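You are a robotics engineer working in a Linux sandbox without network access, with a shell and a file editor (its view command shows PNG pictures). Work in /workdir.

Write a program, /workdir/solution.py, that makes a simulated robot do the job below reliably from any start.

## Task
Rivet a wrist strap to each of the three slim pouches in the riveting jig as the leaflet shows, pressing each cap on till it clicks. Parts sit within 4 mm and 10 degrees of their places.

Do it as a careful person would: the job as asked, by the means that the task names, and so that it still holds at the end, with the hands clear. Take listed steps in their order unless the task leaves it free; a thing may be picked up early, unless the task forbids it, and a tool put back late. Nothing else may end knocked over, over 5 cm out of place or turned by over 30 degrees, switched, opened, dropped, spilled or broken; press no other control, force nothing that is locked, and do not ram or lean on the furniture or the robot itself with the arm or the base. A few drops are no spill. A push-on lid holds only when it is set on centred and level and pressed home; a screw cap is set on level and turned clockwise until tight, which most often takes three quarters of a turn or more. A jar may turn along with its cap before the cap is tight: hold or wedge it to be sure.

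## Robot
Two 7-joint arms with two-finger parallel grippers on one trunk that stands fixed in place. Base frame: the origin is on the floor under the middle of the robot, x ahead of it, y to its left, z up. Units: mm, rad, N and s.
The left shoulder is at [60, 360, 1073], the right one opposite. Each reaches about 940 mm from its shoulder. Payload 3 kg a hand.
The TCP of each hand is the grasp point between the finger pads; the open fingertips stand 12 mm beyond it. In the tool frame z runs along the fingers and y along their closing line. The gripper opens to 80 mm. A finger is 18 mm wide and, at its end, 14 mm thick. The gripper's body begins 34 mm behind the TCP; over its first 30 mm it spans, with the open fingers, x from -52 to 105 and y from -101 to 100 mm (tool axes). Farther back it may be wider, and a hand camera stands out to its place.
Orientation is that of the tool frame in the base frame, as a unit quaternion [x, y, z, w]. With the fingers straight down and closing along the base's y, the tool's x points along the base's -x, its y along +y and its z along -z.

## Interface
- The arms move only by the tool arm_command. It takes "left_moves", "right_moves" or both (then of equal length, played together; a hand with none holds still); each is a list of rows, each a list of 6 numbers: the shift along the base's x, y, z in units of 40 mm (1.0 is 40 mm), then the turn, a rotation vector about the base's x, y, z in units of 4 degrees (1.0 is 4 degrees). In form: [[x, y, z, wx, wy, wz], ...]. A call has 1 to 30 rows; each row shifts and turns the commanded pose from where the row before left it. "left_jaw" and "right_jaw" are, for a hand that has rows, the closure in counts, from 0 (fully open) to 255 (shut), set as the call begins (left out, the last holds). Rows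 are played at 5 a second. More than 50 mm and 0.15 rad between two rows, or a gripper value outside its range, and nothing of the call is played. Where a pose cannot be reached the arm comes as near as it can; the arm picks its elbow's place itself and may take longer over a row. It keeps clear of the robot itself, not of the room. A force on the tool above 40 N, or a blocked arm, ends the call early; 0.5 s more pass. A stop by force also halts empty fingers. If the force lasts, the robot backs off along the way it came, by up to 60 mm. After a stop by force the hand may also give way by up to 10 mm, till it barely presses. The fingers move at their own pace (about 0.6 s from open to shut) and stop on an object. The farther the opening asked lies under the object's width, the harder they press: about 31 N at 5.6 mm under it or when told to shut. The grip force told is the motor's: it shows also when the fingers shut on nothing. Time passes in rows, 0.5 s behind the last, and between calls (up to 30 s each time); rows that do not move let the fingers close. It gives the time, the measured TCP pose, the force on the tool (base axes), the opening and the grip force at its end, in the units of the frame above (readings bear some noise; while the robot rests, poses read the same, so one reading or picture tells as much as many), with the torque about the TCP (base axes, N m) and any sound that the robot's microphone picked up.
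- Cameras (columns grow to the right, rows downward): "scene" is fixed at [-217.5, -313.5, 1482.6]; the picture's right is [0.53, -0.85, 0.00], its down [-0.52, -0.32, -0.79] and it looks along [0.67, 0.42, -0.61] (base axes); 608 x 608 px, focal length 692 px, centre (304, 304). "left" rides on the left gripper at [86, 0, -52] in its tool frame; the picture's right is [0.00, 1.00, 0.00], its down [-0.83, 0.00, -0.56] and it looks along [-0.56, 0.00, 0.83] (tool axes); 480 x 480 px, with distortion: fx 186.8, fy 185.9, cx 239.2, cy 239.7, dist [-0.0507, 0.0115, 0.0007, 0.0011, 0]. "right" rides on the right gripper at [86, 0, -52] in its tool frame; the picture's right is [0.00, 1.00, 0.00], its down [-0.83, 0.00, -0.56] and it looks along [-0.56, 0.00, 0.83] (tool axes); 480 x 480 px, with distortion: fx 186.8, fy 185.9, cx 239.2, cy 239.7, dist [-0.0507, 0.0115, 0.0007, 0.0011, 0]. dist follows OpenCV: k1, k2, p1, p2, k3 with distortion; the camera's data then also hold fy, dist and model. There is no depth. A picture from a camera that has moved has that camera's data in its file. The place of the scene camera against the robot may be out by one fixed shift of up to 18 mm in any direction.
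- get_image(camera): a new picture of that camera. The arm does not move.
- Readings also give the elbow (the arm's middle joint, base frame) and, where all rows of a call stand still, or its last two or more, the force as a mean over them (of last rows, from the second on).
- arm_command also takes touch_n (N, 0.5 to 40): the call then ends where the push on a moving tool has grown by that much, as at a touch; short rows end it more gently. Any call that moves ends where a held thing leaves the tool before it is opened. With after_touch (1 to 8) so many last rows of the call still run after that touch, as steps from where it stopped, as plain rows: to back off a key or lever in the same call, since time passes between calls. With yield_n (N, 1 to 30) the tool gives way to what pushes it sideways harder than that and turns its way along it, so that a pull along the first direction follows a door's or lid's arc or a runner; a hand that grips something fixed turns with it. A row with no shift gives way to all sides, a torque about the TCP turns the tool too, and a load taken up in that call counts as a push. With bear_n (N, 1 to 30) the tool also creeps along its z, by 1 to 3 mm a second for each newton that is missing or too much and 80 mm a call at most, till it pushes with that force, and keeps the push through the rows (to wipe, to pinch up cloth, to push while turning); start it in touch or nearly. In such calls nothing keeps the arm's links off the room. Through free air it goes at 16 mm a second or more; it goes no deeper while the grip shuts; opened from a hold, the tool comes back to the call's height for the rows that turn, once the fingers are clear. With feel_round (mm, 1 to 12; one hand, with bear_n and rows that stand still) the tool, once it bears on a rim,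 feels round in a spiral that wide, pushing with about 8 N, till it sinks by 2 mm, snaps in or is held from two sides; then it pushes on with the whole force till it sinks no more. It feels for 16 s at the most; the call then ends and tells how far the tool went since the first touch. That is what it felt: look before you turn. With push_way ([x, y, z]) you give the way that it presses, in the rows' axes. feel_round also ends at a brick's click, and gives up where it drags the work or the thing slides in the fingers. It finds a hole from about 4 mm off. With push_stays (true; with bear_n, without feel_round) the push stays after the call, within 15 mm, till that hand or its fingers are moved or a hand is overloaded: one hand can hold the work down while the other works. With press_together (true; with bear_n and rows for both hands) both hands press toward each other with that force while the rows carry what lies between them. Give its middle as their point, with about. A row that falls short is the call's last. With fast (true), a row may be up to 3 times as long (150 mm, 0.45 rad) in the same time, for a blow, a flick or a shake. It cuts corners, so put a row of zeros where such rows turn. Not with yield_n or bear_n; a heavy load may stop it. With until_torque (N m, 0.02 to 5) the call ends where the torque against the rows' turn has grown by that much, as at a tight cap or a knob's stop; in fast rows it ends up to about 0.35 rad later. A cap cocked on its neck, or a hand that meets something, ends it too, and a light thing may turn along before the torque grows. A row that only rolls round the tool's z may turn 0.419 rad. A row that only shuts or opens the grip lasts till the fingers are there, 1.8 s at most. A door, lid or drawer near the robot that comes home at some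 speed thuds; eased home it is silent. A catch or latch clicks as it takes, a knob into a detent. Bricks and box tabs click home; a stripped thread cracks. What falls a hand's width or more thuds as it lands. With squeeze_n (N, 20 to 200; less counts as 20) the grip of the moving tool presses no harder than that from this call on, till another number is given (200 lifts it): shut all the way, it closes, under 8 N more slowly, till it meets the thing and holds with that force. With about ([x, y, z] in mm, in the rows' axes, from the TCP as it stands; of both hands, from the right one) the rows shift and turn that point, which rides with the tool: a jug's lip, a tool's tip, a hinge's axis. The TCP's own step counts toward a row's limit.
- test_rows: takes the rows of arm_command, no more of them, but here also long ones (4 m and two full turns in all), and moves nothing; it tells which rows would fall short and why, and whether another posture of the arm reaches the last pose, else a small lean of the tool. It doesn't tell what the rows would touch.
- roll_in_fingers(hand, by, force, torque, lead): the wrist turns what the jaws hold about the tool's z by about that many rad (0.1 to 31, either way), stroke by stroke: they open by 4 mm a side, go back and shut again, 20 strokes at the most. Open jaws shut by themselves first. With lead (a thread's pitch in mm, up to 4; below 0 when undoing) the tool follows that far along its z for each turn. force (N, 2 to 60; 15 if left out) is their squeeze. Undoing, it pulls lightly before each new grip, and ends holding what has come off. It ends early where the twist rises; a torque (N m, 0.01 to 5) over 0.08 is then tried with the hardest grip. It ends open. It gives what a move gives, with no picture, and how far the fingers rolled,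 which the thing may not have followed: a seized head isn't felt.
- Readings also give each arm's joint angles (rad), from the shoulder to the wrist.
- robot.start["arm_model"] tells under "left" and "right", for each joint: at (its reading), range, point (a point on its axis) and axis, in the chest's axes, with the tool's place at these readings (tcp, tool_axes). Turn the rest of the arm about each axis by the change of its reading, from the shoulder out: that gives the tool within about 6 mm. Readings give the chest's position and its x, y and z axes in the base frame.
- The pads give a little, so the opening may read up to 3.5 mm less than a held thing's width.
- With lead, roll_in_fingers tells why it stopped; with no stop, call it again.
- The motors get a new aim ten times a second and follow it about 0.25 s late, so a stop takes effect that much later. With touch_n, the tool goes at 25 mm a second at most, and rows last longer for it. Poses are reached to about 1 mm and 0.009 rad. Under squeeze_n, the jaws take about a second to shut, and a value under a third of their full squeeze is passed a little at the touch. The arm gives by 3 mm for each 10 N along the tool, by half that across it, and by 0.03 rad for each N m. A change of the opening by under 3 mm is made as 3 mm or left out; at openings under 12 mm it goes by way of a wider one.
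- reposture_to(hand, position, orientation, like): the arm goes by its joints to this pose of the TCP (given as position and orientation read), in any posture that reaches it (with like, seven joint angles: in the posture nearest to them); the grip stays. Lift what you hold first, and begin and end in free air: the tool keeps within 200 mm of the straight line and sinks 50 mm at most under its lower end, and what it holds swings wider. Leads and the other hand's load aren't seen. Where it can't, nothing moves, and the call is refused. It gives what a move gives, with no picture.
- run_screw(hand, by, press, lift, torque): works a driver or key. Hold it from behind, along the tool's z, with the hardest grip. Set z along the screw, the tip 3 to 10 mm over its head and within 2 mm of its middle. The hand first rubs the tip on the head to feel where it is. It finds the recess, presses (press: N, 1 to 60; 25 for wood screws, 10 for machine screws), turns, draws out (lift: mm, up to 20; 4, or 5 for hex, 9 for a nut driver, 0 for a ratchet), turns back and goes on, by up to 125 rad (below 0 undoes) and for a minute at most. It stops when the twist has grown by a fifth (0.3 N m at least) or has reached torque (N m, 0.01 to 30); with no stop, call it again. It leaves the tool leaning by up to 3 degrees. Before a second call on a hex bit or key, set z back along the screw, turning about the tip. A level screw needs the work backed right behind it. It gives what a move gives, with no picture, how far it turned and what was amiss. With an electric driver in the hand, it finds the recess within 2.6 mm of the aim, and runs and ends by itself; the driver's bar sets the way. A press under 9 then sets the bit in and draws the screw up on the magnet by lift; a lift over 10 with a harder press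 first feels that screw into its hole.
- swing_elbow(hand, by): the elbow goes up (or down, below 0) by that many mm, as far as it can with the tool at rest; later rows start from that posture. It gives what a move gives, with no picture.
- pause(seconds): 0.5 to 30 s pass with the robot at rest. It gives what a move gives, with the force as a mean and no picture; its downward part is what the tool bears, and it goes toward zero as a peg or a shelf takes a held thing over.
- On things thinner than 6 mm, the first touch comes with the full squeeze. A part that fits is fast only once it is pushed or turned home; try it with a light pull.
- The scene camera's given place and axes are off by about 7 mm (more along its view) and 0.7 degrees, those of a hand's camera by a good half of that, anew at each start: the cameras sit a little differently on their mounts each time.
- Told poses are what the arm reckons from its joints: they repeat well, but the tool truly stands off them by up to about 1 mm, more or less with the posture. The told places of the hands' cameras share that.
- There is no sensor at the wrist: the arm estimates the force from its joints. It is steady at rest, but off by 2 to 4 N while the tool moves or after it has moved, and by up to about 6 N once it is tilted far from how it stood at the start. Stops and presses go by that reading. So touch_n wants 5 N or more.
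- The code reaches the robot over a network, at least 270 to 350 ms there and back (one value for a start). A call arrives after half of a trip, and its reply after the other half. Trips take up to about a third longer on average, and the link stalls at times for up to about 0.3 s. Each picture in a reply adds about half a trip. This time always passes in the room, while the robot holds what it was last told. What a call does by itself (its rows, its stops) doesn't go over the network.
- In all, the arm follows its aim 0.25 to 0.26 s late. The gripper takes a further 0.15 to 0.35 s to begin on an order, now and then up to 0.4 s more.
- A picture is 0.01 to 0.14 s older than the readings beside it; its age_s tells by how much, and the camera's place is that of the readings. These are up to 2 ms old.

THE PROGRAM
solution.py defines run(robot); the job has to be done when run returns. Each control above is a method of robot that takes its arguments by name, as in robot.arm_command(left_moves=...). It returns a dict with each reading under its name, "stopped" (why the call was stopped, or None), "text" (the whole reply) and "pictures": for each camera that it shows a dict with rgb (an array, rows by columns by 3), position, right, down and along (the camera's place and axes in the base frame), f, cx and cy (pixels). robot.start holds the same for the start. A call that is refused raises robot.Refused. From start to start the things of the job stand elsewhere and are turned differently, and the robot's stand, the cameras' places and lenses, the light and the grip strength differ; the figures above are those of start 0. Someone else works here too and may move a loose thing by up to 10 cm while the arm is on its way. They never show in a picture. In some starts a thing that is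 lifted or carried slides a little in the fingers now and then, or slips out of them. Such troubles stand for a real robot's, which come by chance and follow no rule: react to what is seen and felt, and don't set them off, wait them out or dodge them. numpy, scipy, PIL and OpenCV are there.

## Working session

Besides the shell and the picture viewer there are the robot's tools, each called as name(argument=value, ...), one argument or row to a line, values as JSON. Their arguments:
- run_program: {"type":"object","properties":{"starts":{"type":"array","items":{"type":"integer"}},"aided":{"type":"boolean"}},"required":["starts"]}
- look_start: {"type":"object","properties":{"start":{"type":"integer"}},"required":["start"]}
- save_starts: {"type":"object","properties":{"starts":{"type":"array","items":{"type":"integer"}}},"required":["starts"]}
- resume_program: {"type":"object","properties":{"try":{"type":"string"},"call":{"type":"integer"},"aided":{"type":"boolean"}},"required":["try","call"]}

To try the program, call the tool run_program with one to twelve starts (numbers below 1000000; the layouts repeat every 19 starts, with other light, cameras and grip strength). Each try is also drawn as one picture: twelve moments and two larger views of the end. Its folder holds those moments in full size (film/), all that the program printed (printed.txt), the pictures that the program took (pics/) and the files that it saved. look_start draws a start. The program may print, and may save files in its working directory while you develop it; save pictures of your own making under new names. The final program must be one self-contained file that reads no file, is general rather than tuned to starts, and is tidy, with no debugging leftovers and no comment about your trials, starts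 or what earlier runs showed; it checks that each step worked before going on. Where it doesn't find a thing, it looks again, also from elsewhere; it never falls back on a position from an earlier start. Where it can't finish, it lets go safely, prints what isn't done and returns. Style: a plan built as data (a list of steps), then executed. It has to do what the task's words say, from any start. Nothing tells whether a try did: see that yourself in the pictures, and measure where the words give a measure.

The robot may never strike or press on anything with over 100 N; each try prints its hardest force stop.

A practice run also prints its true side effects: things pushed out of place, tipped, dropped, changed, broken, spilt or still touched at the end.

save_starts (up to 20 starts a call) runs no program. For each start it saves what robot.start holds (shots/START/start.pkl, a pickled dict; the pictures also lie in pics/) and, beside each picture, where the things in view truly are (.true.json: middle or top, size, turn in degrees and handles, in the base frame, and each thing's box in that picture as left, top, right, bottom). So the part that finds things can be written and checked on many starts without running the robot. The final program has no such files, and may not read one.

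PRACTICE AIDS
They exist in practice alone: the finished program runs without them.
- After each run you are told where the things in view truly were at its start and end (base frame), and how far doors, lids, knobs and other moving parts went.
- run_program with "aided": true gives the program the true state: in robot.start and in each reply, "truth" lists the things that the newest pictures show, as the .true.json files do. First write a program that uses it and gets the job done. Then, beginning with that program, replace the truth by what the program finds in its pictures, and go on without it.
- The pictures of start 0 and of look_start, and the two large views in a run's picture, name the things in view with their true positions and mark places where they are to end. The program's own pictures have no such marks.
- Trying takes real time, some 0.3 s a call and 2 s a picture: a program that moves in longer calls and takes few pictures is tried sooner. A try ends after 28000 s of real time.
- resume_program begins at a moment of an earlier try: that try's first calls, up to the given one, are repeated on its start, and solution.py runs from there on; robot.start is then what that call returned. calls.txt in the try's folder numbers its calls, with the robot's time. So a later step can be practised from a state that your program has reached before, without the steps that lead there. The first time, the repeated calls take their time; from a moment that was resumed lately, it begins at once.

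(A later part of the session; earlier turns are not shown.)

run_program(
  starts=[40,42,53,45],
  aided=true,
)

```text
start 40: the program ran to its end; ended at 624 s after 313 calls; force stops 0; side effects: none; picture: runs/022_start40/film.png
truly, at the start (base frame, mm): rivet post middle [442.0, -161.0, 744.0], turned -148.0 degrees; slim pouch middle [590.0, 348.0, 751.0], turned -162.0 degrees; short strap tab middle [353.0, -239.0, 763.0], turned -165.0 degrees; rivet post middle [594.0, -278.0, 747.0], turned 172.0 degrees; slim pouch middle [368.0, 344.0, 751.0], turned -6.0 degrees; short strap tab middle [366.0, -287.0, 763.0], turned -165.0 degrees; rivet post middle [326.0, -212.0, 756.0], turned -74.0 degrees; slim pouch middle [431.0, 510.0, 751.0], turned 172.0 degrees; short strap tab middle [380.0, -335.0, 763.0], turned -165.0 degrees; rivet cap middle [467.0, -207.0, 763.0], turned -75.0 degrees; rivet cap middle [481.0, -256.0, 763.0], turned -75.0 degrees; rivet cap middle [494.0, -304.0, 763.0], turned -75.0 degrees; strap leaflet middle [635.0, 65.0, 888.0], turned -90.0 degrees; rivet board middle [421.0, -272.0, 751.0], turned -75.0 degrees; riveting jig middle [465.0, 65.0, 754.0], turned -90.0 degrees; short wrist strap middle [293.0, -359.0, 751.0]
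truly, at the end (base frame, mm): slim pouch middle [483.0, -20.0, 761.0], turned 179.0 degrees; short strap tab middle [397.0, 160.0, 765.0], turned -180.0 degrees; rivet post middle [420.0, 66.0, 764.0], turned 172.0 degrees; slim pouch middle [482.0, 171.0, 761.0], turned 179.0 degrees; short strap tab middle [398.0, 65.0, 765.0], turned -179.0 degrees; rivet post middle [420.0, 160.0, 764.0], turned -8.0 degrees; slim pouch middle [483.0, 75.0, 761.0], turned 179.0 degrees; short strap tab middle [398.0, -30.0, 765.0], turned -178.0 degrees; rivet cap middle [420.0, 160.0, 770.0], turned -71.0 degrees; rivet cap middle [420.0, 66.0, 770.0], turned -72.0 degrees; rivet cap middle [420.0, -29.0, 770.0], turned -72.0 degrees; rivet board middle [421.0, -272.0, 751.0], turned -75.0 degrees
[314] All three straps are riveted.
calls 314 pictures 66 sim 624.3 real 584

start 42: the program ran to its end; ended at 557 s after 304 calls; force stops 2, the hardest at 40 N; side effects: none; picture: runs/022_start42/film.png
truly, at the start (base frame, mm): rivet post middle [381.0, -365.0, 747.0], turned 15.0 degrees; slim pouch middle [427.0, 288.0, 751.0], turned 172.0 degrees; short strap tab middle [375.0, -200.0, 763.0], turned -175.0 degrees; rivet post middle [443.0, -122.0, 747.0], turned -104.0 degrees; slim pouch middle [589.0, 402.0, 751.0], turned 171.0 degrees; short strap tab middle [379.0, -250.0, 763.0], turned -175.0 degrees; rivet post middle [543.0, -179.0, 744.0], turned 109.0 degrees; slim pouch middle [354.0, 504.0, 751.0], turned 176.0 degrees; short strap tab middle [384.0, -300.0, 763.0], turned -175.0 degrees; rivet cap middle [493.0, -189.0, 763.0], turned -85.0 degrees; rivet cap middle [497.0, -239.0, 763.0], turned -85.0 degrees; rivet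 cap middle [502.0, -289.0, 763.0], turned -85.0 degrees; strap leaflet middle [635.0, 65.0, 888.0], turned -90.0 degrees; short wrist strap middle [295.0, -308.0, 751.0]; rivet board middle [435.0, -245.0, 751.0], turned -85.0 degrees; riveting jig middle [465.0, 65.0, 754.0], turned -90.0 degrees
truly, at the end (base frame, mm): rivet post middle [420.0, 66.0, 764.0], turned 15.0 degrees; slim pouch middle [482.0, 171.0, 761.0], turned 179.0 degrees; short strap tab middle [398.0, 160.0, 765.0], turned -179.0 degrees; slim pouch middle [482.0, 77.0, 761.0], turned 180.0 degrees; short strap tab middle [397.0, 65.0, 765.0], turned -178.0 degrees; rivet post middle [420.0, -29.0, 764.0], turned 47.0 degrees; slim pouch middle [483.0, -18.0, 761.0], turned 180.0 degrees; short strap tab middle [398.0, -30.0, 765.0], turned -179.0 degrees; rivet cap middle [420.0, 161.0, 770.0], turned -85.0 degrees; rivet cap middle [420.0, 66.0, 770.0], turned -84.0 degrees; rivet cap middle [420.0, -29.0, 770.0], turned -84.0 degrees; rivet board middle [435.0, -245.0, 751.0], turned -85.0 degrees
[305] All three straps are riveted.
calls 305 pictures 64 sim 556.3 real 513

start 53: the program ran to its end; ended at 478 s after 244 calls; force stops 0; side effects: none; picture: runs/022_start53/film.png
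truly, at the start (base frame, mm): rivet post middle [415.0, -9.0, 749.0], turned 69.0 degrees; slim pouch middle [352.0, 403.0, 751.0], turned 10.0 degrees; short strap tab middle [370.0, -44.0, 763.0], turned 168.0 degrees; rivet post middle [556.0, -151.0, 747.0], turned -87.0 degrees; slim pouch middle [571.0, 466.0, 751.0], turned -10.0 degrees; short strap tab middle [359.0, -93.0, 763.0], turned 168.0 degrees; rivet post middle [605.0, -122.0, 747.0], turned -2.0 degrees; slim pouch middle [537.0, 564.0, 751.0], turned -177.0 degrees; short strap tab middle [348.0, -142.0, 763.0], turned 168.0 degrees; rivet cap middle [485.0, -69.0, 763.0], turned -102.0 degrees; rivet cap middle [475.0, -118.0, 763.0], turned -102.0 degrees; rivet cap middle [464.0, -167.0, 763.0], turned -102.0 degrees; strap leaflet middle [634.0, 165.0, 888.0], turned -90.0 degrees; rivet board middle [414.0, -105.0, 751.0], turned -102.0 degrees; riveting jig middle [465.0, 165.0, 754.0], turned -90.0 degrees; short wrist strap middle [261.0, -123.0, 750.0]
truly, at the end (base frame, mm): slim pouch middle [482.0, 270.0, 761.0], turned 180.0 degrees; short strap tab middle [397.0, 260.0, 765.0], turned -180.0 degrees; slim pouch middle [571.0, 466.0, 751.0], turned -10.0 degrees; short strap tab middle [398.0, 164.0, 765.0], turned -180.0 degrees; rivet post middle [420.0, 165.0, 764.0], turned 25.0 degrees; slim pouch middle [483.0, 175.0, 761.0], turned 180.0 degrees; short strap tab middle [348.0, -142.0, 763.0], turned 168.0 degrees; rivet cap middle [420.0, 260.0, 770.0], turned -103.0 degrees; rivet cap middle [464.0, -167.0, 763.0], turned -102.0 degrees; short wrist strap middle [308.0, 259.0, 752.0]
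[57] set a post into the left anvil: the fingers did not get the post
[127] set a post into the right anvil: no post can be got at
[245] Not done: set a post into the right anvil; lay a pouch over the right post; lay a strap tab over the right post; set a cap on the right post; press the right cap till it clicks
calls 245 pictures 59 sim 478.1 real 401

start 45: the program ran to its end; ended at 482 s after 259 calls; force stops 0; side effects: none; picture: runs/022_start45/film.png
truly, at the start (base frame, mm): rivet post middle [592.0, -141.0, 747.0], turned 173.0 degrees; slim pouch middle [504.0, 277.0, 751.0], turned -175.0 degrees; short strap tab middle [491.0, -219.0, 763.0], turned 178.0 degrees; rivet post middle [533.0, -121.0, 747.0], turned 120.0 degrees; slim pouch middle [427.0, 499.0, 751.0], turned 111.0 degrees; short strap tab middle [489.0, -269.0, 763.0], turned 178.0 degrees; rivet post middle [572.0, -245.0, 756.0], turned -145.0 degrees; slim pouch middle [640.0, 518.0, 751.0], turned 151.0 degrees; short strap tab middle [487.0, -319.0, 763.0], turned 178.0 degrees; rivet cap middle [609.0, -223.0, 763.0], turned -92.0 degrees; rivet cap middle [607.0, -273.0, 763.0], turned -92.0 degrees; rivet cap middle [606.0, -323.0, 763.0], turned -92.0 degrees; strap leaflet middle [685.0, 65.0, 888.0], turned -90.0 degrees; riveting jig middle [515.0, 65.0, 754.0], turned -90.0 degrees; rivet board middle [545.0, -271.0, 751.0], turned -92.0 degrees; short wrist strap middle [398.0, -316.0, 751.0]
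truly, at the end (base frame, mm): rivet post middle [470.0, -30.0, 764.0], turned 131.0 degrees; slim pouch middle [533.0, 170.0, 761.0], turned 180.0 degrees; short strap tab middle [448.0, 160.0, 765.0], turned 180.0 degrees; slim pouch middle [533.0, -19.0, 761.0], turned 179.0 degrees; short strap tab middle [448.0, 65.0, 765.0], turned -180.0 degrees; rivet post middle [470.0, 65.0, 764.0], turned -139.0 degrees; slim pouch middle [533.0, 75.0, 761.0], turned 179.0 degrees; short strap tab middle [448.0, -30.0, 765.0], turned -179.0 degrees; rivet cap middle [470.0, 160.0, 770.0], turned -92.0 degrees; rivet cap middle [470.0, 65.0, 770.0], turned -92.0 degrees; rivet cap middle [470.0, -30.0, 770.0], turned -91.0 degrees; rivet board middle [545.0, -271.0, 751.0], turned -92.0 degrees
[19] find the pouches: the left arm did not arrive (out of reach)
[260] All three straps are riveted.
calls 260 pictures 59 sim 481.9 real 463
```

```bash
cd /workdir && ls src dev && wc -l src/*.py && ls runs | tail -8
```

```text
dev:
base.py
cal4.pkl
data.py
e1.py
e2.py
e3.py
e30.py
e31.py
e32.py
e4.py
ed.py
full.py
geo.py
lay.py
lib.py
mk.sh
ov.py
rec.py
s1.py
s2.py
t1.py
t10.py
t11.py
t12.py
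t13.py
t14.py
t15.py
t16.py
t17.py
t18.py
t19.py
t2.py
t20.py
t21.py
t22.py
t23.py
t24.py
t25.py
t26.py
t3.py
t4.py
t5.py
t6.py
t7.py
t8.py
t9.py
view.py
x1.py
x2.py
x3.py
x4.py
xc.py

src:
a_geometry.py
b_vision.py
c_shapes.py
d_hand.py
e_room.py
f_finding.py
g_grips.py
h_job.py
y_plan.py
   93 src/a_geometry.py
  260 src/b_vision.py
  136 src/c_shapes.py
  153 src/d_hand.py
  220 src/e_room.py
  191 src/f_finding.py
  129 src/g_grips.py
  402 src/h_job.py
   47 src/y_plan.py
 1631 total
020_start42
020_start45
020_start53
021_start45
022_start40
022_start42
022_start45
022_start53
```

```bash
cd /workdir && cat src/h_job.py
```

```text
# ---------------------------------------------------------------- the work

PARKED = (330.0, 560.0, 1000.0)
OVERVIEWS = ((380, 165), (380, 400), (380, -80))
CALIBRATION_VIEWS = (((-85, 0, 200), 0, 0), ((-60, 30, 120), -30, 15), ((-110, -30, 110), 30, 0))
LEFT_VIEWS = ((-110, 260, 280), (-110, 460, 280))
RIGHT_VIEWS = ((-190, -60, 170), (-180, -240, 170), (-180, -410, 170), (0, -410, 170), (0, -260, 170))
STILL = np.zeros(6)
SURE, LIKELY = 0.5, 0.4
PROBES = [turn(0, 0, 137.5 * k) @ (0.5 * math.sqrt(k), 0, 0) for k in range(10)]


def parked(hand):
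    return np.array([PARKED[0], PARKED[1] * hand.side, PARKED[2], 0, 0])


class Job:
    """The steps of the plan and what they share. `done` holds the results of the steps so far."""

    def __init__(self, robot):
        self.left, self.right = self.hands = Hand(robot, 'left'), Hand(robot, 'right')
        self.active, self.room = None, None
        self.done, self.lost = {}, []

    # ------------------------------------------------------------ moving

    def park(self, hand):
        goal = parked(hand)
        if self.room:
            self.follow(hand, self.room.route(hand, goal, hand.opening, hand.load, hand.part))
        else:
            x, y, z, yaw, tilt = hand.pose
            hand.go((min(x, 380), y, max(z, PARKED[2]), yaw, tilt), goal)
        self.active = None

    def follow(self, hand, way, opening=None):
        """Go along a way; slowly, and minding any touch, where it runs close to the leaflet or the wall."""
        for goal in way:
            poses = np.linspace(hand.pose, goal, 2 + int(apart(hand.pose, goal) / 20))
            gaps = self.room.gaps(hand, poses, hand.opening, hand.load, only_tall=True)
            for tight, run in itertools.groupby(zip(np.minimum(gaps[:-1], gaps[1:]) < 16, poses[1:]), lambda piece: piece[0]):
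                options = {'step': 5, 'touch_n': 10} if tight else {'step': 20 if hand.part else 45}
                hand.go(list(run)[-1][1], opening=opening, **options)

    def travel(self, hand, goal, opening=None):
        if self.active not in (None, hand):
            self.park(self.active)
        self.active = hand
        self.follow(hand, self.room.route(hand, goal, max(hand.opening, opening or 0), hand.load, hand.part), opening)

    def hands_for(self, place):
        """Both hands, the handier one first."""
        return sorted(self.hands, key=lambda hand: apart(hand.shoulder, place) - 120 * (hand is self.active))

    def anvil(self, station):
        return self.room.jig @ level(ANVIL_X, ANVIL_YS[station], ANVIL_TOP)

    def able(self, station):
        """The hands that can work at a station."""
        return [hand for hand in self.hands if reach_margin(hand, np.r_[apply(self.anvil(station), (70, 0, 0)), 0, 0]) > 25]

    # ------------------------------------------------------------ looking

    def find_jig(self):
        for hand in self.hands:
            self.park(hand)
        for x, y in OVERVIEWS:
            self.left.go((x, y, PARKED[2], 0, 0))
            view = self.left.look()
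            view.mount = NOMINAL_MOUNT @ nudge(locate_fingers(view).x)
            for found in spot_jig(view):
                self.room, self.active = Room(found.frame), self.left
                return
        raise Trouble('the jig is not in sight')

    def calibrate_camera(self, name):
        """The left hand also fixes the jig's place; the right one is then made to agree with it."""
        hand, views = getattr(self, name), []
        for (x, y, z), yaw, tilt in CALIBRATION_VIEWS:
            place = apply(self.room.jig, (x, y * hand.side - 70 * (hand is self.right), z))
            self.travel(hand, camera_pose(place, yaw * hand.side, tilt), OPEN)
            views.append(hand.look())
        found = calibrate(hand, views, views, self.room.jig)
        note('calibrated', name, found.frame[:3, 3], found.support)
        if found.support < 0.45:
            raise Trouble(f'the {name} camera does not make out the jig')
        if hand is self.left:
            self.room.jig = found.frame
        else:
            shift = self.room.jig[:3, 3] - found.frame[:3, 3]
            hand.offset, hand.bias = hand.offset + shift, hand.bias + shift

    def look_over(self, places):
        """Pictures from above these places, or from as near to them as a hand gets."""
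        views = []
        for place in places:
            for back, hand in itertools.product((0, 40, 80, 120, 160), self.hands_for(place)):
                pose = camera_pose(place - (back, 0, 0), 0)
                if self.room.allows(hand, pose, OPEN, tall=25):
                    self.travel(hand, pose, OPEN)
                    views.append(hand.look())
                    break
        return views

    def look_closely(self, place, height, count):
        """Up to so many pictures of a place, each from another side."""
        for hand in self.hands_for(place):
            poses, rays = [], []
            for back, yaw in itertools.product((15, 70, 110, 150), (0, 45, -45, 90, -90, 20, -20)):
                ray = turn(0, 0, yaw) @ (-back, 0, height)
                pose = camera_pose(place + ray, yaw)
                if len(poses) < count and all(unit(ray) @ other < 0.9 for other in rays) \
                        and not behind_leaflet(place + ray, place, self.room.jig) and self.room.allows(hand, pose, 30, low=8):
                    poses.append(pose)
                    rays.append(unit(ray))
            if poses:
                break
        views = []
        for pose in poses:
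            self.travel(hand, pose, 30)
            views.append(hand.look())
        return views

    def examine(self, name, guess, views=(), least=SURE):
        """The frame of a part whose mark is near a guess, or None if there is none. Where the given
        pictures leave a doubt, closer ones are taken."""
        kind = KINDS[name]
        views = best_views(views, guess[:3, 3], 3)
        if len(views) > 1 and name == 'post':
            found = kind.settle(views, guess)
            if found.support > 0.6 and lean_of(found.frame) < 1:
                return found.frame
        views = self.look_closely(guess[:3, 3], kind.height, kind.views)
        found = kind.settle(views, guess) if views else Found(guess, 0)
        note('examined', name, guess[:3, 3], '->', found.frame[:3, 3], round(yaw_of(found.frame)), round(lean_of(found.frame)), found.support)
        return found.frame if found.support >= least else None

    def missing(self, name):
        return len(ANVIL_YS) - sum(part.kind == name for part in self.room.parts)

    def gather(self, name, views):
        """Examine what looks like a part of this kind in the pictures, till none is missing."""
        for guess in KINDS[name].spot(views, self.room)[:self.missing(name) + 4]:
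            known = [footprint(part)[:3, 3] for part in self.room.parts if part.kind == name]
            if self.missing(name) and all(apart(mark, guess.frame[:3, 3]) > 12 for mark in known):
                place = self.examine(name, guess.frame, views)
                if place is not None:
                    self.room.parts.append(Part(name, place))

    def find_pouches(self):
        self.gather('pouch', self.look_over(apply(self.room.jig, LEFT_VIEWS)))

    def find_small_parts(self):
        room = self.room
        views = self.look_over(apply(room.jig, RIGHT_VIEWS))
        for guess in spot_board(views, room.jig)[:room.board is None]:
            room.board = locate(views, board_shape, guess.frame, (3, 3, FIXED, FIXED, FIXED, 2), 0, (5, 4, 3, 2, 1.5)).frame
            for y in BOARD_ROWS:
                room.parts += [Part('tab', room.board @ level(TAB_X, y, TAB_Z)), Part('cap', room.board @ level(CAP_X, y, CAP_Z))]
        if room.board is None:
            raise Trouble('the board is not in sight')
        self.gather('post', views)

    def search(self, name, last=None):
        """Look for a part that is missing: round where it last was, then all over the table."""
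        height = 260 if name == 'pouch' else 170
        shifts = () if last is None else ((-110, 60), (-110, -60), (-10, -60), (-10, 60))
        nearby = [np.r_[last[:2] + shift, self.room.table + height] for shift in shifts]
        everywhere = apply(self.room.jig, [(x, y, height) for y in span(560, -400, -160) for x in (-180, 0)])
        for places in (nearby, everywhere):
            if self.missing(name) and len(places):
                self.gather(name, self.look_over(places))

    def lose(self, part):
        self.room.parts.remove(part)
        self.lost.append(part)

    def find_again(self, part, least=SURE):
        """Take a closer look at where a part should be. Tells whether it is there."""
        place = self.examine(part.kind, footprint(part), least=least)
        if place is None:
            self.lose(part)
        else:
            part.frame = place
        return place is not None

    # ------------------------------------------------------------ handling

    def pick(self, part, hand, grip):
        """Look at the part once more from above the grip, then take it and lift it."""
        room, kind, before = self.room, KINDS[part.kind], part.frame
        hover = room.way_out(hand, grip.pose, grip.opening, (), part)[-1]
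        self.travel(hand, hover, grip.opening)
        upright = lean_of(part.frame) < 10
        found = locate([hand.look()], kind.shape, part.frame, kind.spread if upright else (0.7, 0.7, 0.7, FIXED, FIXED, FIXED), 4 * upright)
        if found.support >= LIKELY:
            part.frame = found.frame
        elif self.find_again(part) and apart(part.position, before[:3, 3]) < 3 and part.frame[:3, 2] @ before[:3, 2] > 0.97:
            part.frame = frame(part.position, before[:3, :3]) if part.kind in ('post', 'cap') else part.frame
            self.travel(hand, hover, grip.opening)
        else:
            raise Trouble(f'a {part.kind} was no longer where it had been')
        change = part.frame @ inverse(before)
        pose = np.r_[apply(change, grip.pose[:3])[:2], grip.pose[2], grip.pose[3] + yaw_of(change), grip.pose[4]]
        way = room.way_out(hand, pose, grip.opening, (), part)
        part.spent.append((hand, pose))
        if not way:
            raise Trouble(f'no room round the {part.kind}')
        hand.move(*way[::-1], step=5, touch_n=8)
        if np.linalg.norm(hand.pose[:3] - pose[:3]) > 2.5:
            raise Trouble(f'the fingers met something beside the {part.kind}')
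        hand.set_jaws(0, 4)
        if abs(hand.opening - grip.width) > 2 + 0.06 * grip.width and not (grip.grade and 2 < hand.opening < 14):
            hand.set_jaws(grip.opening)
            self.follow(hand, way[1:])
            self.find_again(part)
            raise Trouble(f'the fingers did not get the {part.kind}')
        hand.take(part, grip, kind.centre)
        part.spent.pop()
        self.follow(hand, (room.way_out(hand, hand.pose, hand.opening, hand.load, part) or way)[1:])

    def release(self, hand, place, rise=25):
        """Open the fingers and draw them up from the part, which should now lie at this place."""
        part = hand.give_up()
        part.frame = place
        hand.set_jaws(hand.grip.opening + 2)
        hand.go(raised(hand.pose, rise), step=8)
        return part

    def set_down(self, hand, able):
        """Put what the hand holds on a free spot and see how it came to lie."""
        pose, rest = choose_rest(self.room, hand, self.hands_for(hand.pose), able)
        self.travel(hand, raised(pose, 25))
        hand.move(raised(pose, -6), step=1.5, touch_n=6)
        self.find_again(self.release(hand, rest))

    def fetch(self, name, station):
        """Get a part of this kind into a hand, gripped as the jig needs it."""
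        able = self.able(station)
        for _ in range(6):
            self.recover()
            if not self.loose(name, station):
                self.search(name)
            for limit, part in itertools.product((5, 15, math.inf), self.loose(name, station)):
                choice = choose_grip(self.room, part, self.hands_for(part.position), able, limit, part.spent)
                if choice:
                    break
            else:
                raise Trouble(f'no {name} can be got at')
            hand, grip = choice
            note('grip', name, part.position, hand.name, grip)
            self.pick(part, hand, grip)
            if grip.grade == 0:
                return hand
            self.set_down(hand, able)
        raise Trouble(f'no good grip on a {name}')

    def loose(self, name, station):
        """The parts of a kind that are still to be fitted, the nearest first."""
        parts = [part for part in self.room.parts if part.kind == name and part.state == 'loose']
        return sorted(parts, key=lambda part: apart(part.position, self.anvil(station)[:3, 3]))

    def recover(self):
        """Clear up after trouble: put down what is still in the fingers and look for what is gone."""
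        for hand in self.hands:
            if hand.dropped:
                self.lose(hand.give_up())
            elif hand.part:
                self.set_down(hand, self.hands)
            if hand.twisted:
                self.travel(hand, parked(hand))
                hand.untwist()
        while self.lost:
            part = self.lost.pop()
            self.search(part.kind, footprint(part)[:3, 3])

    # ------------------------------------------------------------ assembling

    def over(self, hand, place):
        """The pose that brings the held part's origin to a place, square to the jig."""
        twist = wrap(yaw_of(hand.tool @ hand.held) - hand.pose[3]) if hand.part.kind in ('pouch', 'tab') else 0
        return pose_at(place, hand.held[:3, 3], yaw_of(self.room.jig) - twist)

    def remeasure(self, hand, view, shape, spread, least):
        """Find in a picture how the part sits in the fingers."""
        found = locate([view], shape, view.tool @ hand.held, spread, 3)
        if found.support < least:
            raise Trouble(f'the {hand.part.kind} does not sit in the fingers as it should')
        hand.held = inverse(view.tool) @ found.frame

    def height_over(self, hand, place):
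        height = apply(hand.tool, hand.held[:3, 3])[2] - place[2]
        note('height', hand.part.kind, round(height, 1), 'off', apply(hand.tool, hand.held[:3, 3])[:2] - place[:2], hand.name)
        return height

    def thread(self, hand, seat, tip, snug):
        """Lower the held part over a stem, whose tip it would meet at this height over its seat. Where
        it lands on the tip, try again close by. Tells whether it came down to within `snug` of the seat."""
        hand.go(self.over(hand, seat + (0, 0, tip + 8)), step=8)
        for probe in PROBES:
            hand.go(self.over(hand, seat + probe + (0, 0, tip + 3)), step=2)
            hand.move(self.over(hand, seat + probe - (0, 0, 3)), step=1.2, touch_n=5)
            if snug <= self.height_over(hand, seat) < tip - 5:
                hand.move(raised(hand.pose, -tip / 2), step=1, touch_n=7)
            if self.height_over(hand, seat) < snug:
                return True
            hand.go(raised(hand.pose, tip + 3 - self.height_over(hand, seat)), step=5)
        hand.go(raised(hand.pose, 8), step=5)
        return False

    def leave(self, hand, place, least, tolerance, rise=25):
        """Let go of the held part and make sure that it lies in its place."""
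        def in_place(found):
            return apart(found[:3, 3], place[:3, 3]) < tolerance and lean_of(found) < 8 and (
                part.kind in ('post', 'cap') or abs(yaw_of(inverse(place) @ found)) < 6)

        part = self.release(hand, place, rise)
        found = locate([hand.look()], KINDS[part.kind].shape, place, KINDS[part.kind].spread)
        if not (found.support >= least and in_place(found.frame) or self.find_again(part, least) and in_place(part.frame)):
            raise Trouble(f'the {part.kind} does not lie in its place')
        part.state = 'fitted'
        return part

    def set_post(self, station):
        hand, anvil = self.fetch('post', station), self.anvil(station)
        for _ in range(3):
            self.travel(hand, self.over(hand, anvil[:3, 3] + (0, 0, 20)))
            view = hand.look()
            cup = locate([view], anvil_shape, anvil, FLAT, 3).frame[:3, 3]
            self.remeasure(hand, view, head_shape, FLAT, 0.3)
            hand.go(self.over(hand, cup + (0, 0, 1.5)), step=5)
            hand.send([STILL] * 3, bear_n=8, feel_round=3)
            if self.height_over(hand, cup) < -1.5:
                return self.leave(hand, level(*cup[:2], self.room.table + CUP_FLOOR), 0.35, 1.5)
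            hand.go(raised(hand.pose, 10), step=5)
        raise Trouble('the post does not go into its anvil')

    def lay_pouch(self, station):
        hand, post = self.fetch('pouch', station), self.done['post', station]
        seat = np.r_[post.position[:2], self.room.table + PLATE[2]]
        for _ in range(3):
            self.travel(hand, self.over(hand, seat + (17, 0, 29)))
            view = hand.look()
            seat[:2] = locate([view], post_shape, post.frame, FLAT).frame[:2, 3]
            self.remeasure(hand, view, lambda eye: gripped_flap_shape(eye, view.opening), (2, 1, 0.7, FIXED, 1, 1.5), 0.3)
            if self.thread(hand, seat + (0.3, 0.5, 0), 12.5, 2):
                return self.leave(hand, level(*seat, yaw_of(self.room.jig)), 0.35, 2.5, 30)
        raise Trouble('the pouch does not go over its post')

    def find_stem(self, view, station, low):
        """Where the stem of a station's post is, from what shows of it above this height."""
        def bare_stem_shape(eye):
            return stem_shape(eye, low - CUP_FLOOR)
        return locate([view], bare_stem_shape, self.done['post', station].frame, (0.6, 0.6, FIXED, FIXED, FIXED, FIXED), 0, (2.5, 1.5, 1.5))

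    def lay_tab(self, station):
        hand, height = self.fetch('tab', station), PLATE[2] + FLAP_TOP
        seat = np.r_[self.done['post', station].position[:2], self.room.table + height]
        self.travel(hand, self.over(hand, seat + (0, -20, 40)))
        for _ in range(3):
            hand.go(self.over(hand, seat + (0, -20, 22)), step=10)
            view = hand.look()
            seat[:2] = self.find_stem(view, station, height).frame[:2, 3]
            self.remeasure(hand, view, tab_shape, (1, 1, FIXED, FIXED, FIXED, 2), 0.25)
            if self.thread(hand, seat, 9.5, 2.5):
                return self.leave(hand, level(*seat, yaw_of(self.room.jig)), 0.2, 2.5)
        raise Trouble('the tab does not go over its post')

    def set_cap(self, station):
        hand, height = self.fetch('cap', station), PLATE[2] + FLAP_TOP + TAB_THICK
        seat = np.r_[self.done['post', station].position[:2], self.room.table + CAP_RESTING]
        for _ in range(3):
            self.travel(hand, self.over(hand, seat + (4, 0, 18)))
            view = hand.look()
            seat[:2] = self.find_stem(view, station, height).frame[:2, 3]
            self.remeasure(hand, view, cap_shape, (1, 1, FIXED, FIXED, FIXED, FIXED), 0.5)
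            if self.thread(hand, seat, 3.8, 1.8):
                return self.leave(hand, level(*seat), 0.6, 2.0, 16)
        raise Trouble('the cap does not go onto its post')

    def press_cap(self, station):
        cap = self.done['cap', station]
        hand = [hand for hand in self.hands_for(cap.position) if hand in self.able(station)][0]
        top = pose_at(cap.position + (0, 0, CAP_PROFILE[-1][1]), (0, 0, FINGERTIP), yaw_of(self.room.jig))
        self.travel(hand, raised(top, 7), 0)
        hand.set_jaws(0)
        hand.move(raised(top, -4), step=1, touch_n=5)
        note('press touch', hand.pose[2] - self.room.table)
        clicked, pushed = False, 0.0
        while not clicked and pushed < 24 and hand.reading('force')[2] < 32:
            hand.send([(0, 0, -1.5 / 40, 0, 0, 0), STILL])
            clicked, pushed = 'snap' in str(hand.reply.get('heard')), pushed + 1.5
        note('pressed', clicked, pushed, hand.reading('force'))
        hand.send([(0, 0, (pushed + 16) / 160, 0, 0, 0)] * 4)
        if not clicked:
            raise Trouble('the cap did not click')

    def clear_hands(self):
        if self.active:
            self.park(self.active)
```

```bash
cd /workdir && cat src/g_grips.py src/y_plan.py
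```

```text
# ---------------------------------------------------------------- grips

Grip = namedtuple('Grip', 'pose opening width grade')
Grip.__doc__ = """A way to take a part, with the jaws' opening before and their width on it. `grade`
tells how often the part has then to be set down and taken anew before it can go into the jig."""

YAWS = sorted(span(-120, 120, 10), key=abs)
TILTS = (-30.0, 48.0)
STEM_WIDTH, HEAD_WIDTH, CAP_WIDTH, TAB_WIDTH, POUCH_WIDTH = 3.4, 11.0, 11.7, 20.8, 46.5


def post_grips(place):
    """By the stem; in a corner, with one finger sweeping it in. A lying post is taken by its head
    with the hand leaning, so that it can be stood up, or else it is first moved into the open."""
    lean, azimuth = lean_of(place), heading(place[:3, 2])
    head, stem, tip = apply(place, [(0, 0, 2), (0, 0, POST_HEAD + 1), (0, 0, POST_LENGTH)])
    if lean < 10:
        for yaw in YAWS:
            yield Grip(pose_at(stem, (5, 0, FINGERTIP), yaw), 20, STEM_WIDTH, 0)
        for along, aside, tilt, yaw in itertools.product((0, -5), (0, 15, 32), (-5, -10, -20), span(-40, 40, 5)):
            yield Grip(pose_at(stem, (along, aside, FINGERTIP + 1), yaw, tilt), min(OPEN, 20 + 2 * aside), STEM_WIDTH, 1)
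            yield Grip(pose_at(stem, (along, -aside, FINGERTIP + 1), yaw, tilt), min(OPEN, 20 + 2 * aside), STEM_WIDTH, 1)
    elif lean < 70:
        yield Grip(pose_at(stem, (-4, 0, FINGERTIP + 1), azimuth, min(lean, 40)), 22, STEM_WIDTH, 1)
        yield Grip(pose_at(stem, (4, 0, FINGERTIP + 2), azimuth + 180, -min(lean, 25)), 22, STEM_WIDTH, 1)
    else:
        yield Grip(pose_at(head, (-5, 0, 8.7), azimuth, 45), 24, HEAD_WIDTH, 1)
        yield Grip(pose_at(head, (3, 0, 9.3), azimuth + 180, -28), 24, HEAD_WIDTH, 1)
        under = np.r_[tip[:2], bottom(placed(place, SOLIDS['post']))]
        for askew, half_turn in itertools.product((0, 10, -10, 20, -20, 30, -30), (0, 180)):
            yield Grip(pose_at(under, (0, 0, FINGERTIP + 1), azimuth + half_turn + askew), 18 + abs(askew) / 10, STEM_WIDTH, 2)


def pouch_grips(place):
    """Across the body; for the jig, from the flap's end, where the camera sees the hole."""
    for tilt, along, half_turn in itertools.product((0, -20, 20, 40), (55, 75, 95, 35, 115, 25), (0, 180)):
        pose = pose_at(apply(place, (along, POUCH_MIDDLE[1], 15 + abs(tilt) / 15)), (0, 0, 0), yaw_of(place) + half_turn, tilt)
        yield Grip(pose, 68, POUCH_WIDTH, int((tilt, along, half_turn) != (0, 55, 0)))


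def tab_grips(place):
    for half_turn in (0, 180):
        yield Grip(pose_at(apply(place, (-1, 0, 0)), (0, 0, FINGERTIP + 0.6), yaw_of(place) + half_turn), 32, TAB_WIDTH, half_turn // 180)


def cap_grips(place):
    for tilt, yaw in itertools.product((0, -15), YAWS):
        yield Grip(pose_at(place[:3, 3], (0, 0, FINGERTIP + 0.8 - tilt / 8), yaw, tilt), 26, CAP_WIDTH, int(tilt != 0))


Kind = namedtuple('Kind', 'spot mark settle height views shape spread grips centre')
Kind.__doc__ = """How a part is found: `spot` gives places where its `mark` may be, and `settle` its frame from
so many `views` at this `height`. How it is measured from nearby: its `shape` and the `spread` of the
fit. How it is taken: its `grips`, which bring its `centre` midway between the fingers."""
KINDS = {
    'post': Kind(spot_steel, (0, 0, 4), settle_post, 105, 3, post_shape, FLAT, post_grips, (0, 0, 8)),
    'pouch': Kind(spot_pouches, (*POUCH_MIDDLE, 0), settle_pouch, 150, 1, pouch_shape, FLAT_TURNING, pouch_grips, (*POUCH_MIDDLE, 0)),
    'tab': Kind(spot_steel, (TAB_STUD, 0, 0), settle_tab, 120, 2, tab_shape, FLAT_TURNING, tab_grips, (0, 0, 0)),
    'cap': Kind(spot_steel, (0, 0, 0), settle_cap, 105, 2, cap_shape, FLAT, cap_grips, (0, 0, 0)),
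}


def footprint(part):
    """A level frame under a part's mark, at the height of its underside."""
    return level(*apply(part.frame, KINDS[part.kind].mark)[:2], bottom(part.solid[:2]), yaw_of(part.frame))


def wound(hand, pose):
    """The pose with its yaw counted the way that the wrist can turn."""
    middle = heading(pose[:2] - hand.shoulder[:2]) - 45 * hand.side
    return np.r_[pose[:3], middle + wrap(pose[3] - middle), pose[4]]


def choose_grip(room, part, hands, able, limit=math.inf, spent=()):
    """The easiest hand and grip for a part, or None. Only the `able` hands reach its place in the
    jig. Setting the part down once counts 10 toward the limit, a tight place up to 20."""
    options = []
    for rank, hand in enumerate(hands):
        grips = [grip._replace(pose=wound(hand, grip.pose), grade=max(grip.grade, int(hand not in able)))
                 for grip in KINDS[part.kind].grips(part.frame) if 10 * grip.grade < limit]
        gaps = room.gaps(hand, [grip.pose for grip in grips], 40, only_tall=True) if grips else []
        for grip, gap in zip(grips, gaps):
            effort = (10 * grip.grade + 1.2 * max(0, 20 - gap) + 0.05 * max(0, 80 - reach_margin(hand, grip.pose)) + rank
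                      + 0.01 * (abs(grip.pose[3]) + abs(grip.pose[4])) + 0.1 * (grip.opening - grips[0].opening)
                      + 8 * sum(hand is used and np.abs(grip.pose - pose).max() < 8 for used, pose in spent))
            if effort < limit and gap > 2.5:
                options.append((effort, hand, grip))
    for _, hand, grip in sorted(options, key=lambda option: option[0]):
        if room.allows(hand, grip.pose, grip.opening, (), part, tall=2.5):
            return hand, grip
    return None


def level_tilt(held):
    """The tilt that comes nearest to making a held part upright."""
    return float(np.clip(math.degrees(math.atan2(held[0, 2], -held[2, 2])), *TILTS))


def is_free(room, part, place):
    """Whether a part could lie at this place on the table, well apart from the other things."""
    pieces = placed(place, SOLIDS[part.kind])
    points = np.vstack([apply(inverse(room.jig) @ middle, corners(-half, half))[:, :2] for middle, half in pieces])
    low, high = np.transpose(TABLE_TOP)
    frames, halves = (np.array(column) for column in zip(*pieces))
    return (points > low + 25).all() and (points < high - 25).all() and separation(frames[None], halves, room.things(but=part))[0] > 25


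def choose_rest(room, hand, hands, able):
    """A pose that sets the held part down where it can be taken in a better grip, and its frame there."""
    part, held, grip, load = hand.part, hand.held, hand.grip, hand.load[:2]
    tilt = level_tilt(held) if grip.grade < 2 else grip.pose[4]
    height = room.table - bottom(placed(tool_frame((0, 0, 0, 0, tilt)), hand_solid(grip.opening) + load))
    twist = yaw_of(tool_frame((0, 0, 0, 0, tilt)) @ held)
    yaws = sorted(span(-180, 165, 15), key=lambda yaw: yaw ** 2 + wrap(yaw + twist) ** 2)
    spots = sorted(apply(room.jig, grid(span(-170, 50, 20), span(-430, 610, 20), [0])), key=lambda spot: apart(spot, hand.pose))
    for spot, yaw in itertools.product(spots, yaws):
        pose = wound(hand, np.r_[spot[:2], height, yaw, tilt])
        rest = tool_frame(pose) @ held
        if grip.grade < 2:
            rest = level(*rest[:2, 3], room.table, yaw_of(rest))
        if reach_margin(hand, pose) > 40 and is_free(room, part, rest) and room.allows(hand, raised(pose, 8), grip.opening, load, part, low=8):
            before, part.frame = part.frame, rest
            better = choose_grip(room, part, hands, able, 10 * max(grip.grade - 1, 0) + 4)
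            part.frame = before
            if better:
                return pose, rest
    raise Trouble(f'no free spot for the {part.kind}')


# ---------------------------------------------------------------- the plan

Step = namedtuple('Step', 'key title action needs')
Step.__doc__ = """`key` names the step's result and holds the action's arguments; `needs` is the key of an earlier step."""
STATIONS = {2: 'left', 1: 'middle', 0: 'right'}
TRIES = 6

PLAN = [
    Step(('jig',), 'find the jig', Job.find_jig, None),
    Step(('camera', 'left'), 'calibrate the left camera', Job.calibrate_camera, ('jig',)),
    Step(('pouches',), 'find the pouches', Job.find_pouches, ('camera', 'left')),
    Step(('camera', 'right'), 'calibrate the right camera', Job.calibrate_camera, ('pouches',)),
    Step(('small parts',), 'find the posts, tabs and caps', Job.find_small_parts, ('camera', 'right')),
    *[Step(('post', n), f'set a post into the {name} anvil', Job.set_post, ('small parts',)) for n, name in STATIONS.items()],
    *[Step(('pouch', n), f'lay a pouch over the {name} post', Job.lay_pouch, ('post', n)) for n, name in STATIONS.items()],
    *[Step(('tab', n), f'lay a strap tab over the {name} post', Job.lay_tab, ('pouch', n)) for n, name in STATIONS.items()],
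    *[step for n, name in STATIONS.items() for step in (
        Step(('cap', n), f'set a cap on the {name} post', Job.set_cap, ('tab', n)),
        Step(('rivet', n), f'press the {name} cap till it clicks', Job.press_cap, ('cap', n)))],
    Step(('clear',), 'clear the hands', Job.clear_hands, None),
]


def next_step(job, tries):
    for step in PLAN:
        if step.key not in job.done and tries[step.key] < TRIES and (step.needs is None or step.needs in job.done):
            return step
    return None


def attempt(job, robot, step):
    try:
        job.recover()
        job.done[step.key] = step.action(job, *step.key[1:])
    except (Trouble, robot.Refused) as trouble:
        print(f'{step.title}: {trouble}')


def run(robot):
    job, tries = Job(robot), Counter()
    while step := next_step(job, tries):
        tries[step.key] += 1
        attempt(job, robot, step)
    undone = [step.title for step in PLAN if step.key not in job.done]
    print('Not done: ' + '; '.join(undone) if undone else 'All three straps are riveted.')
```

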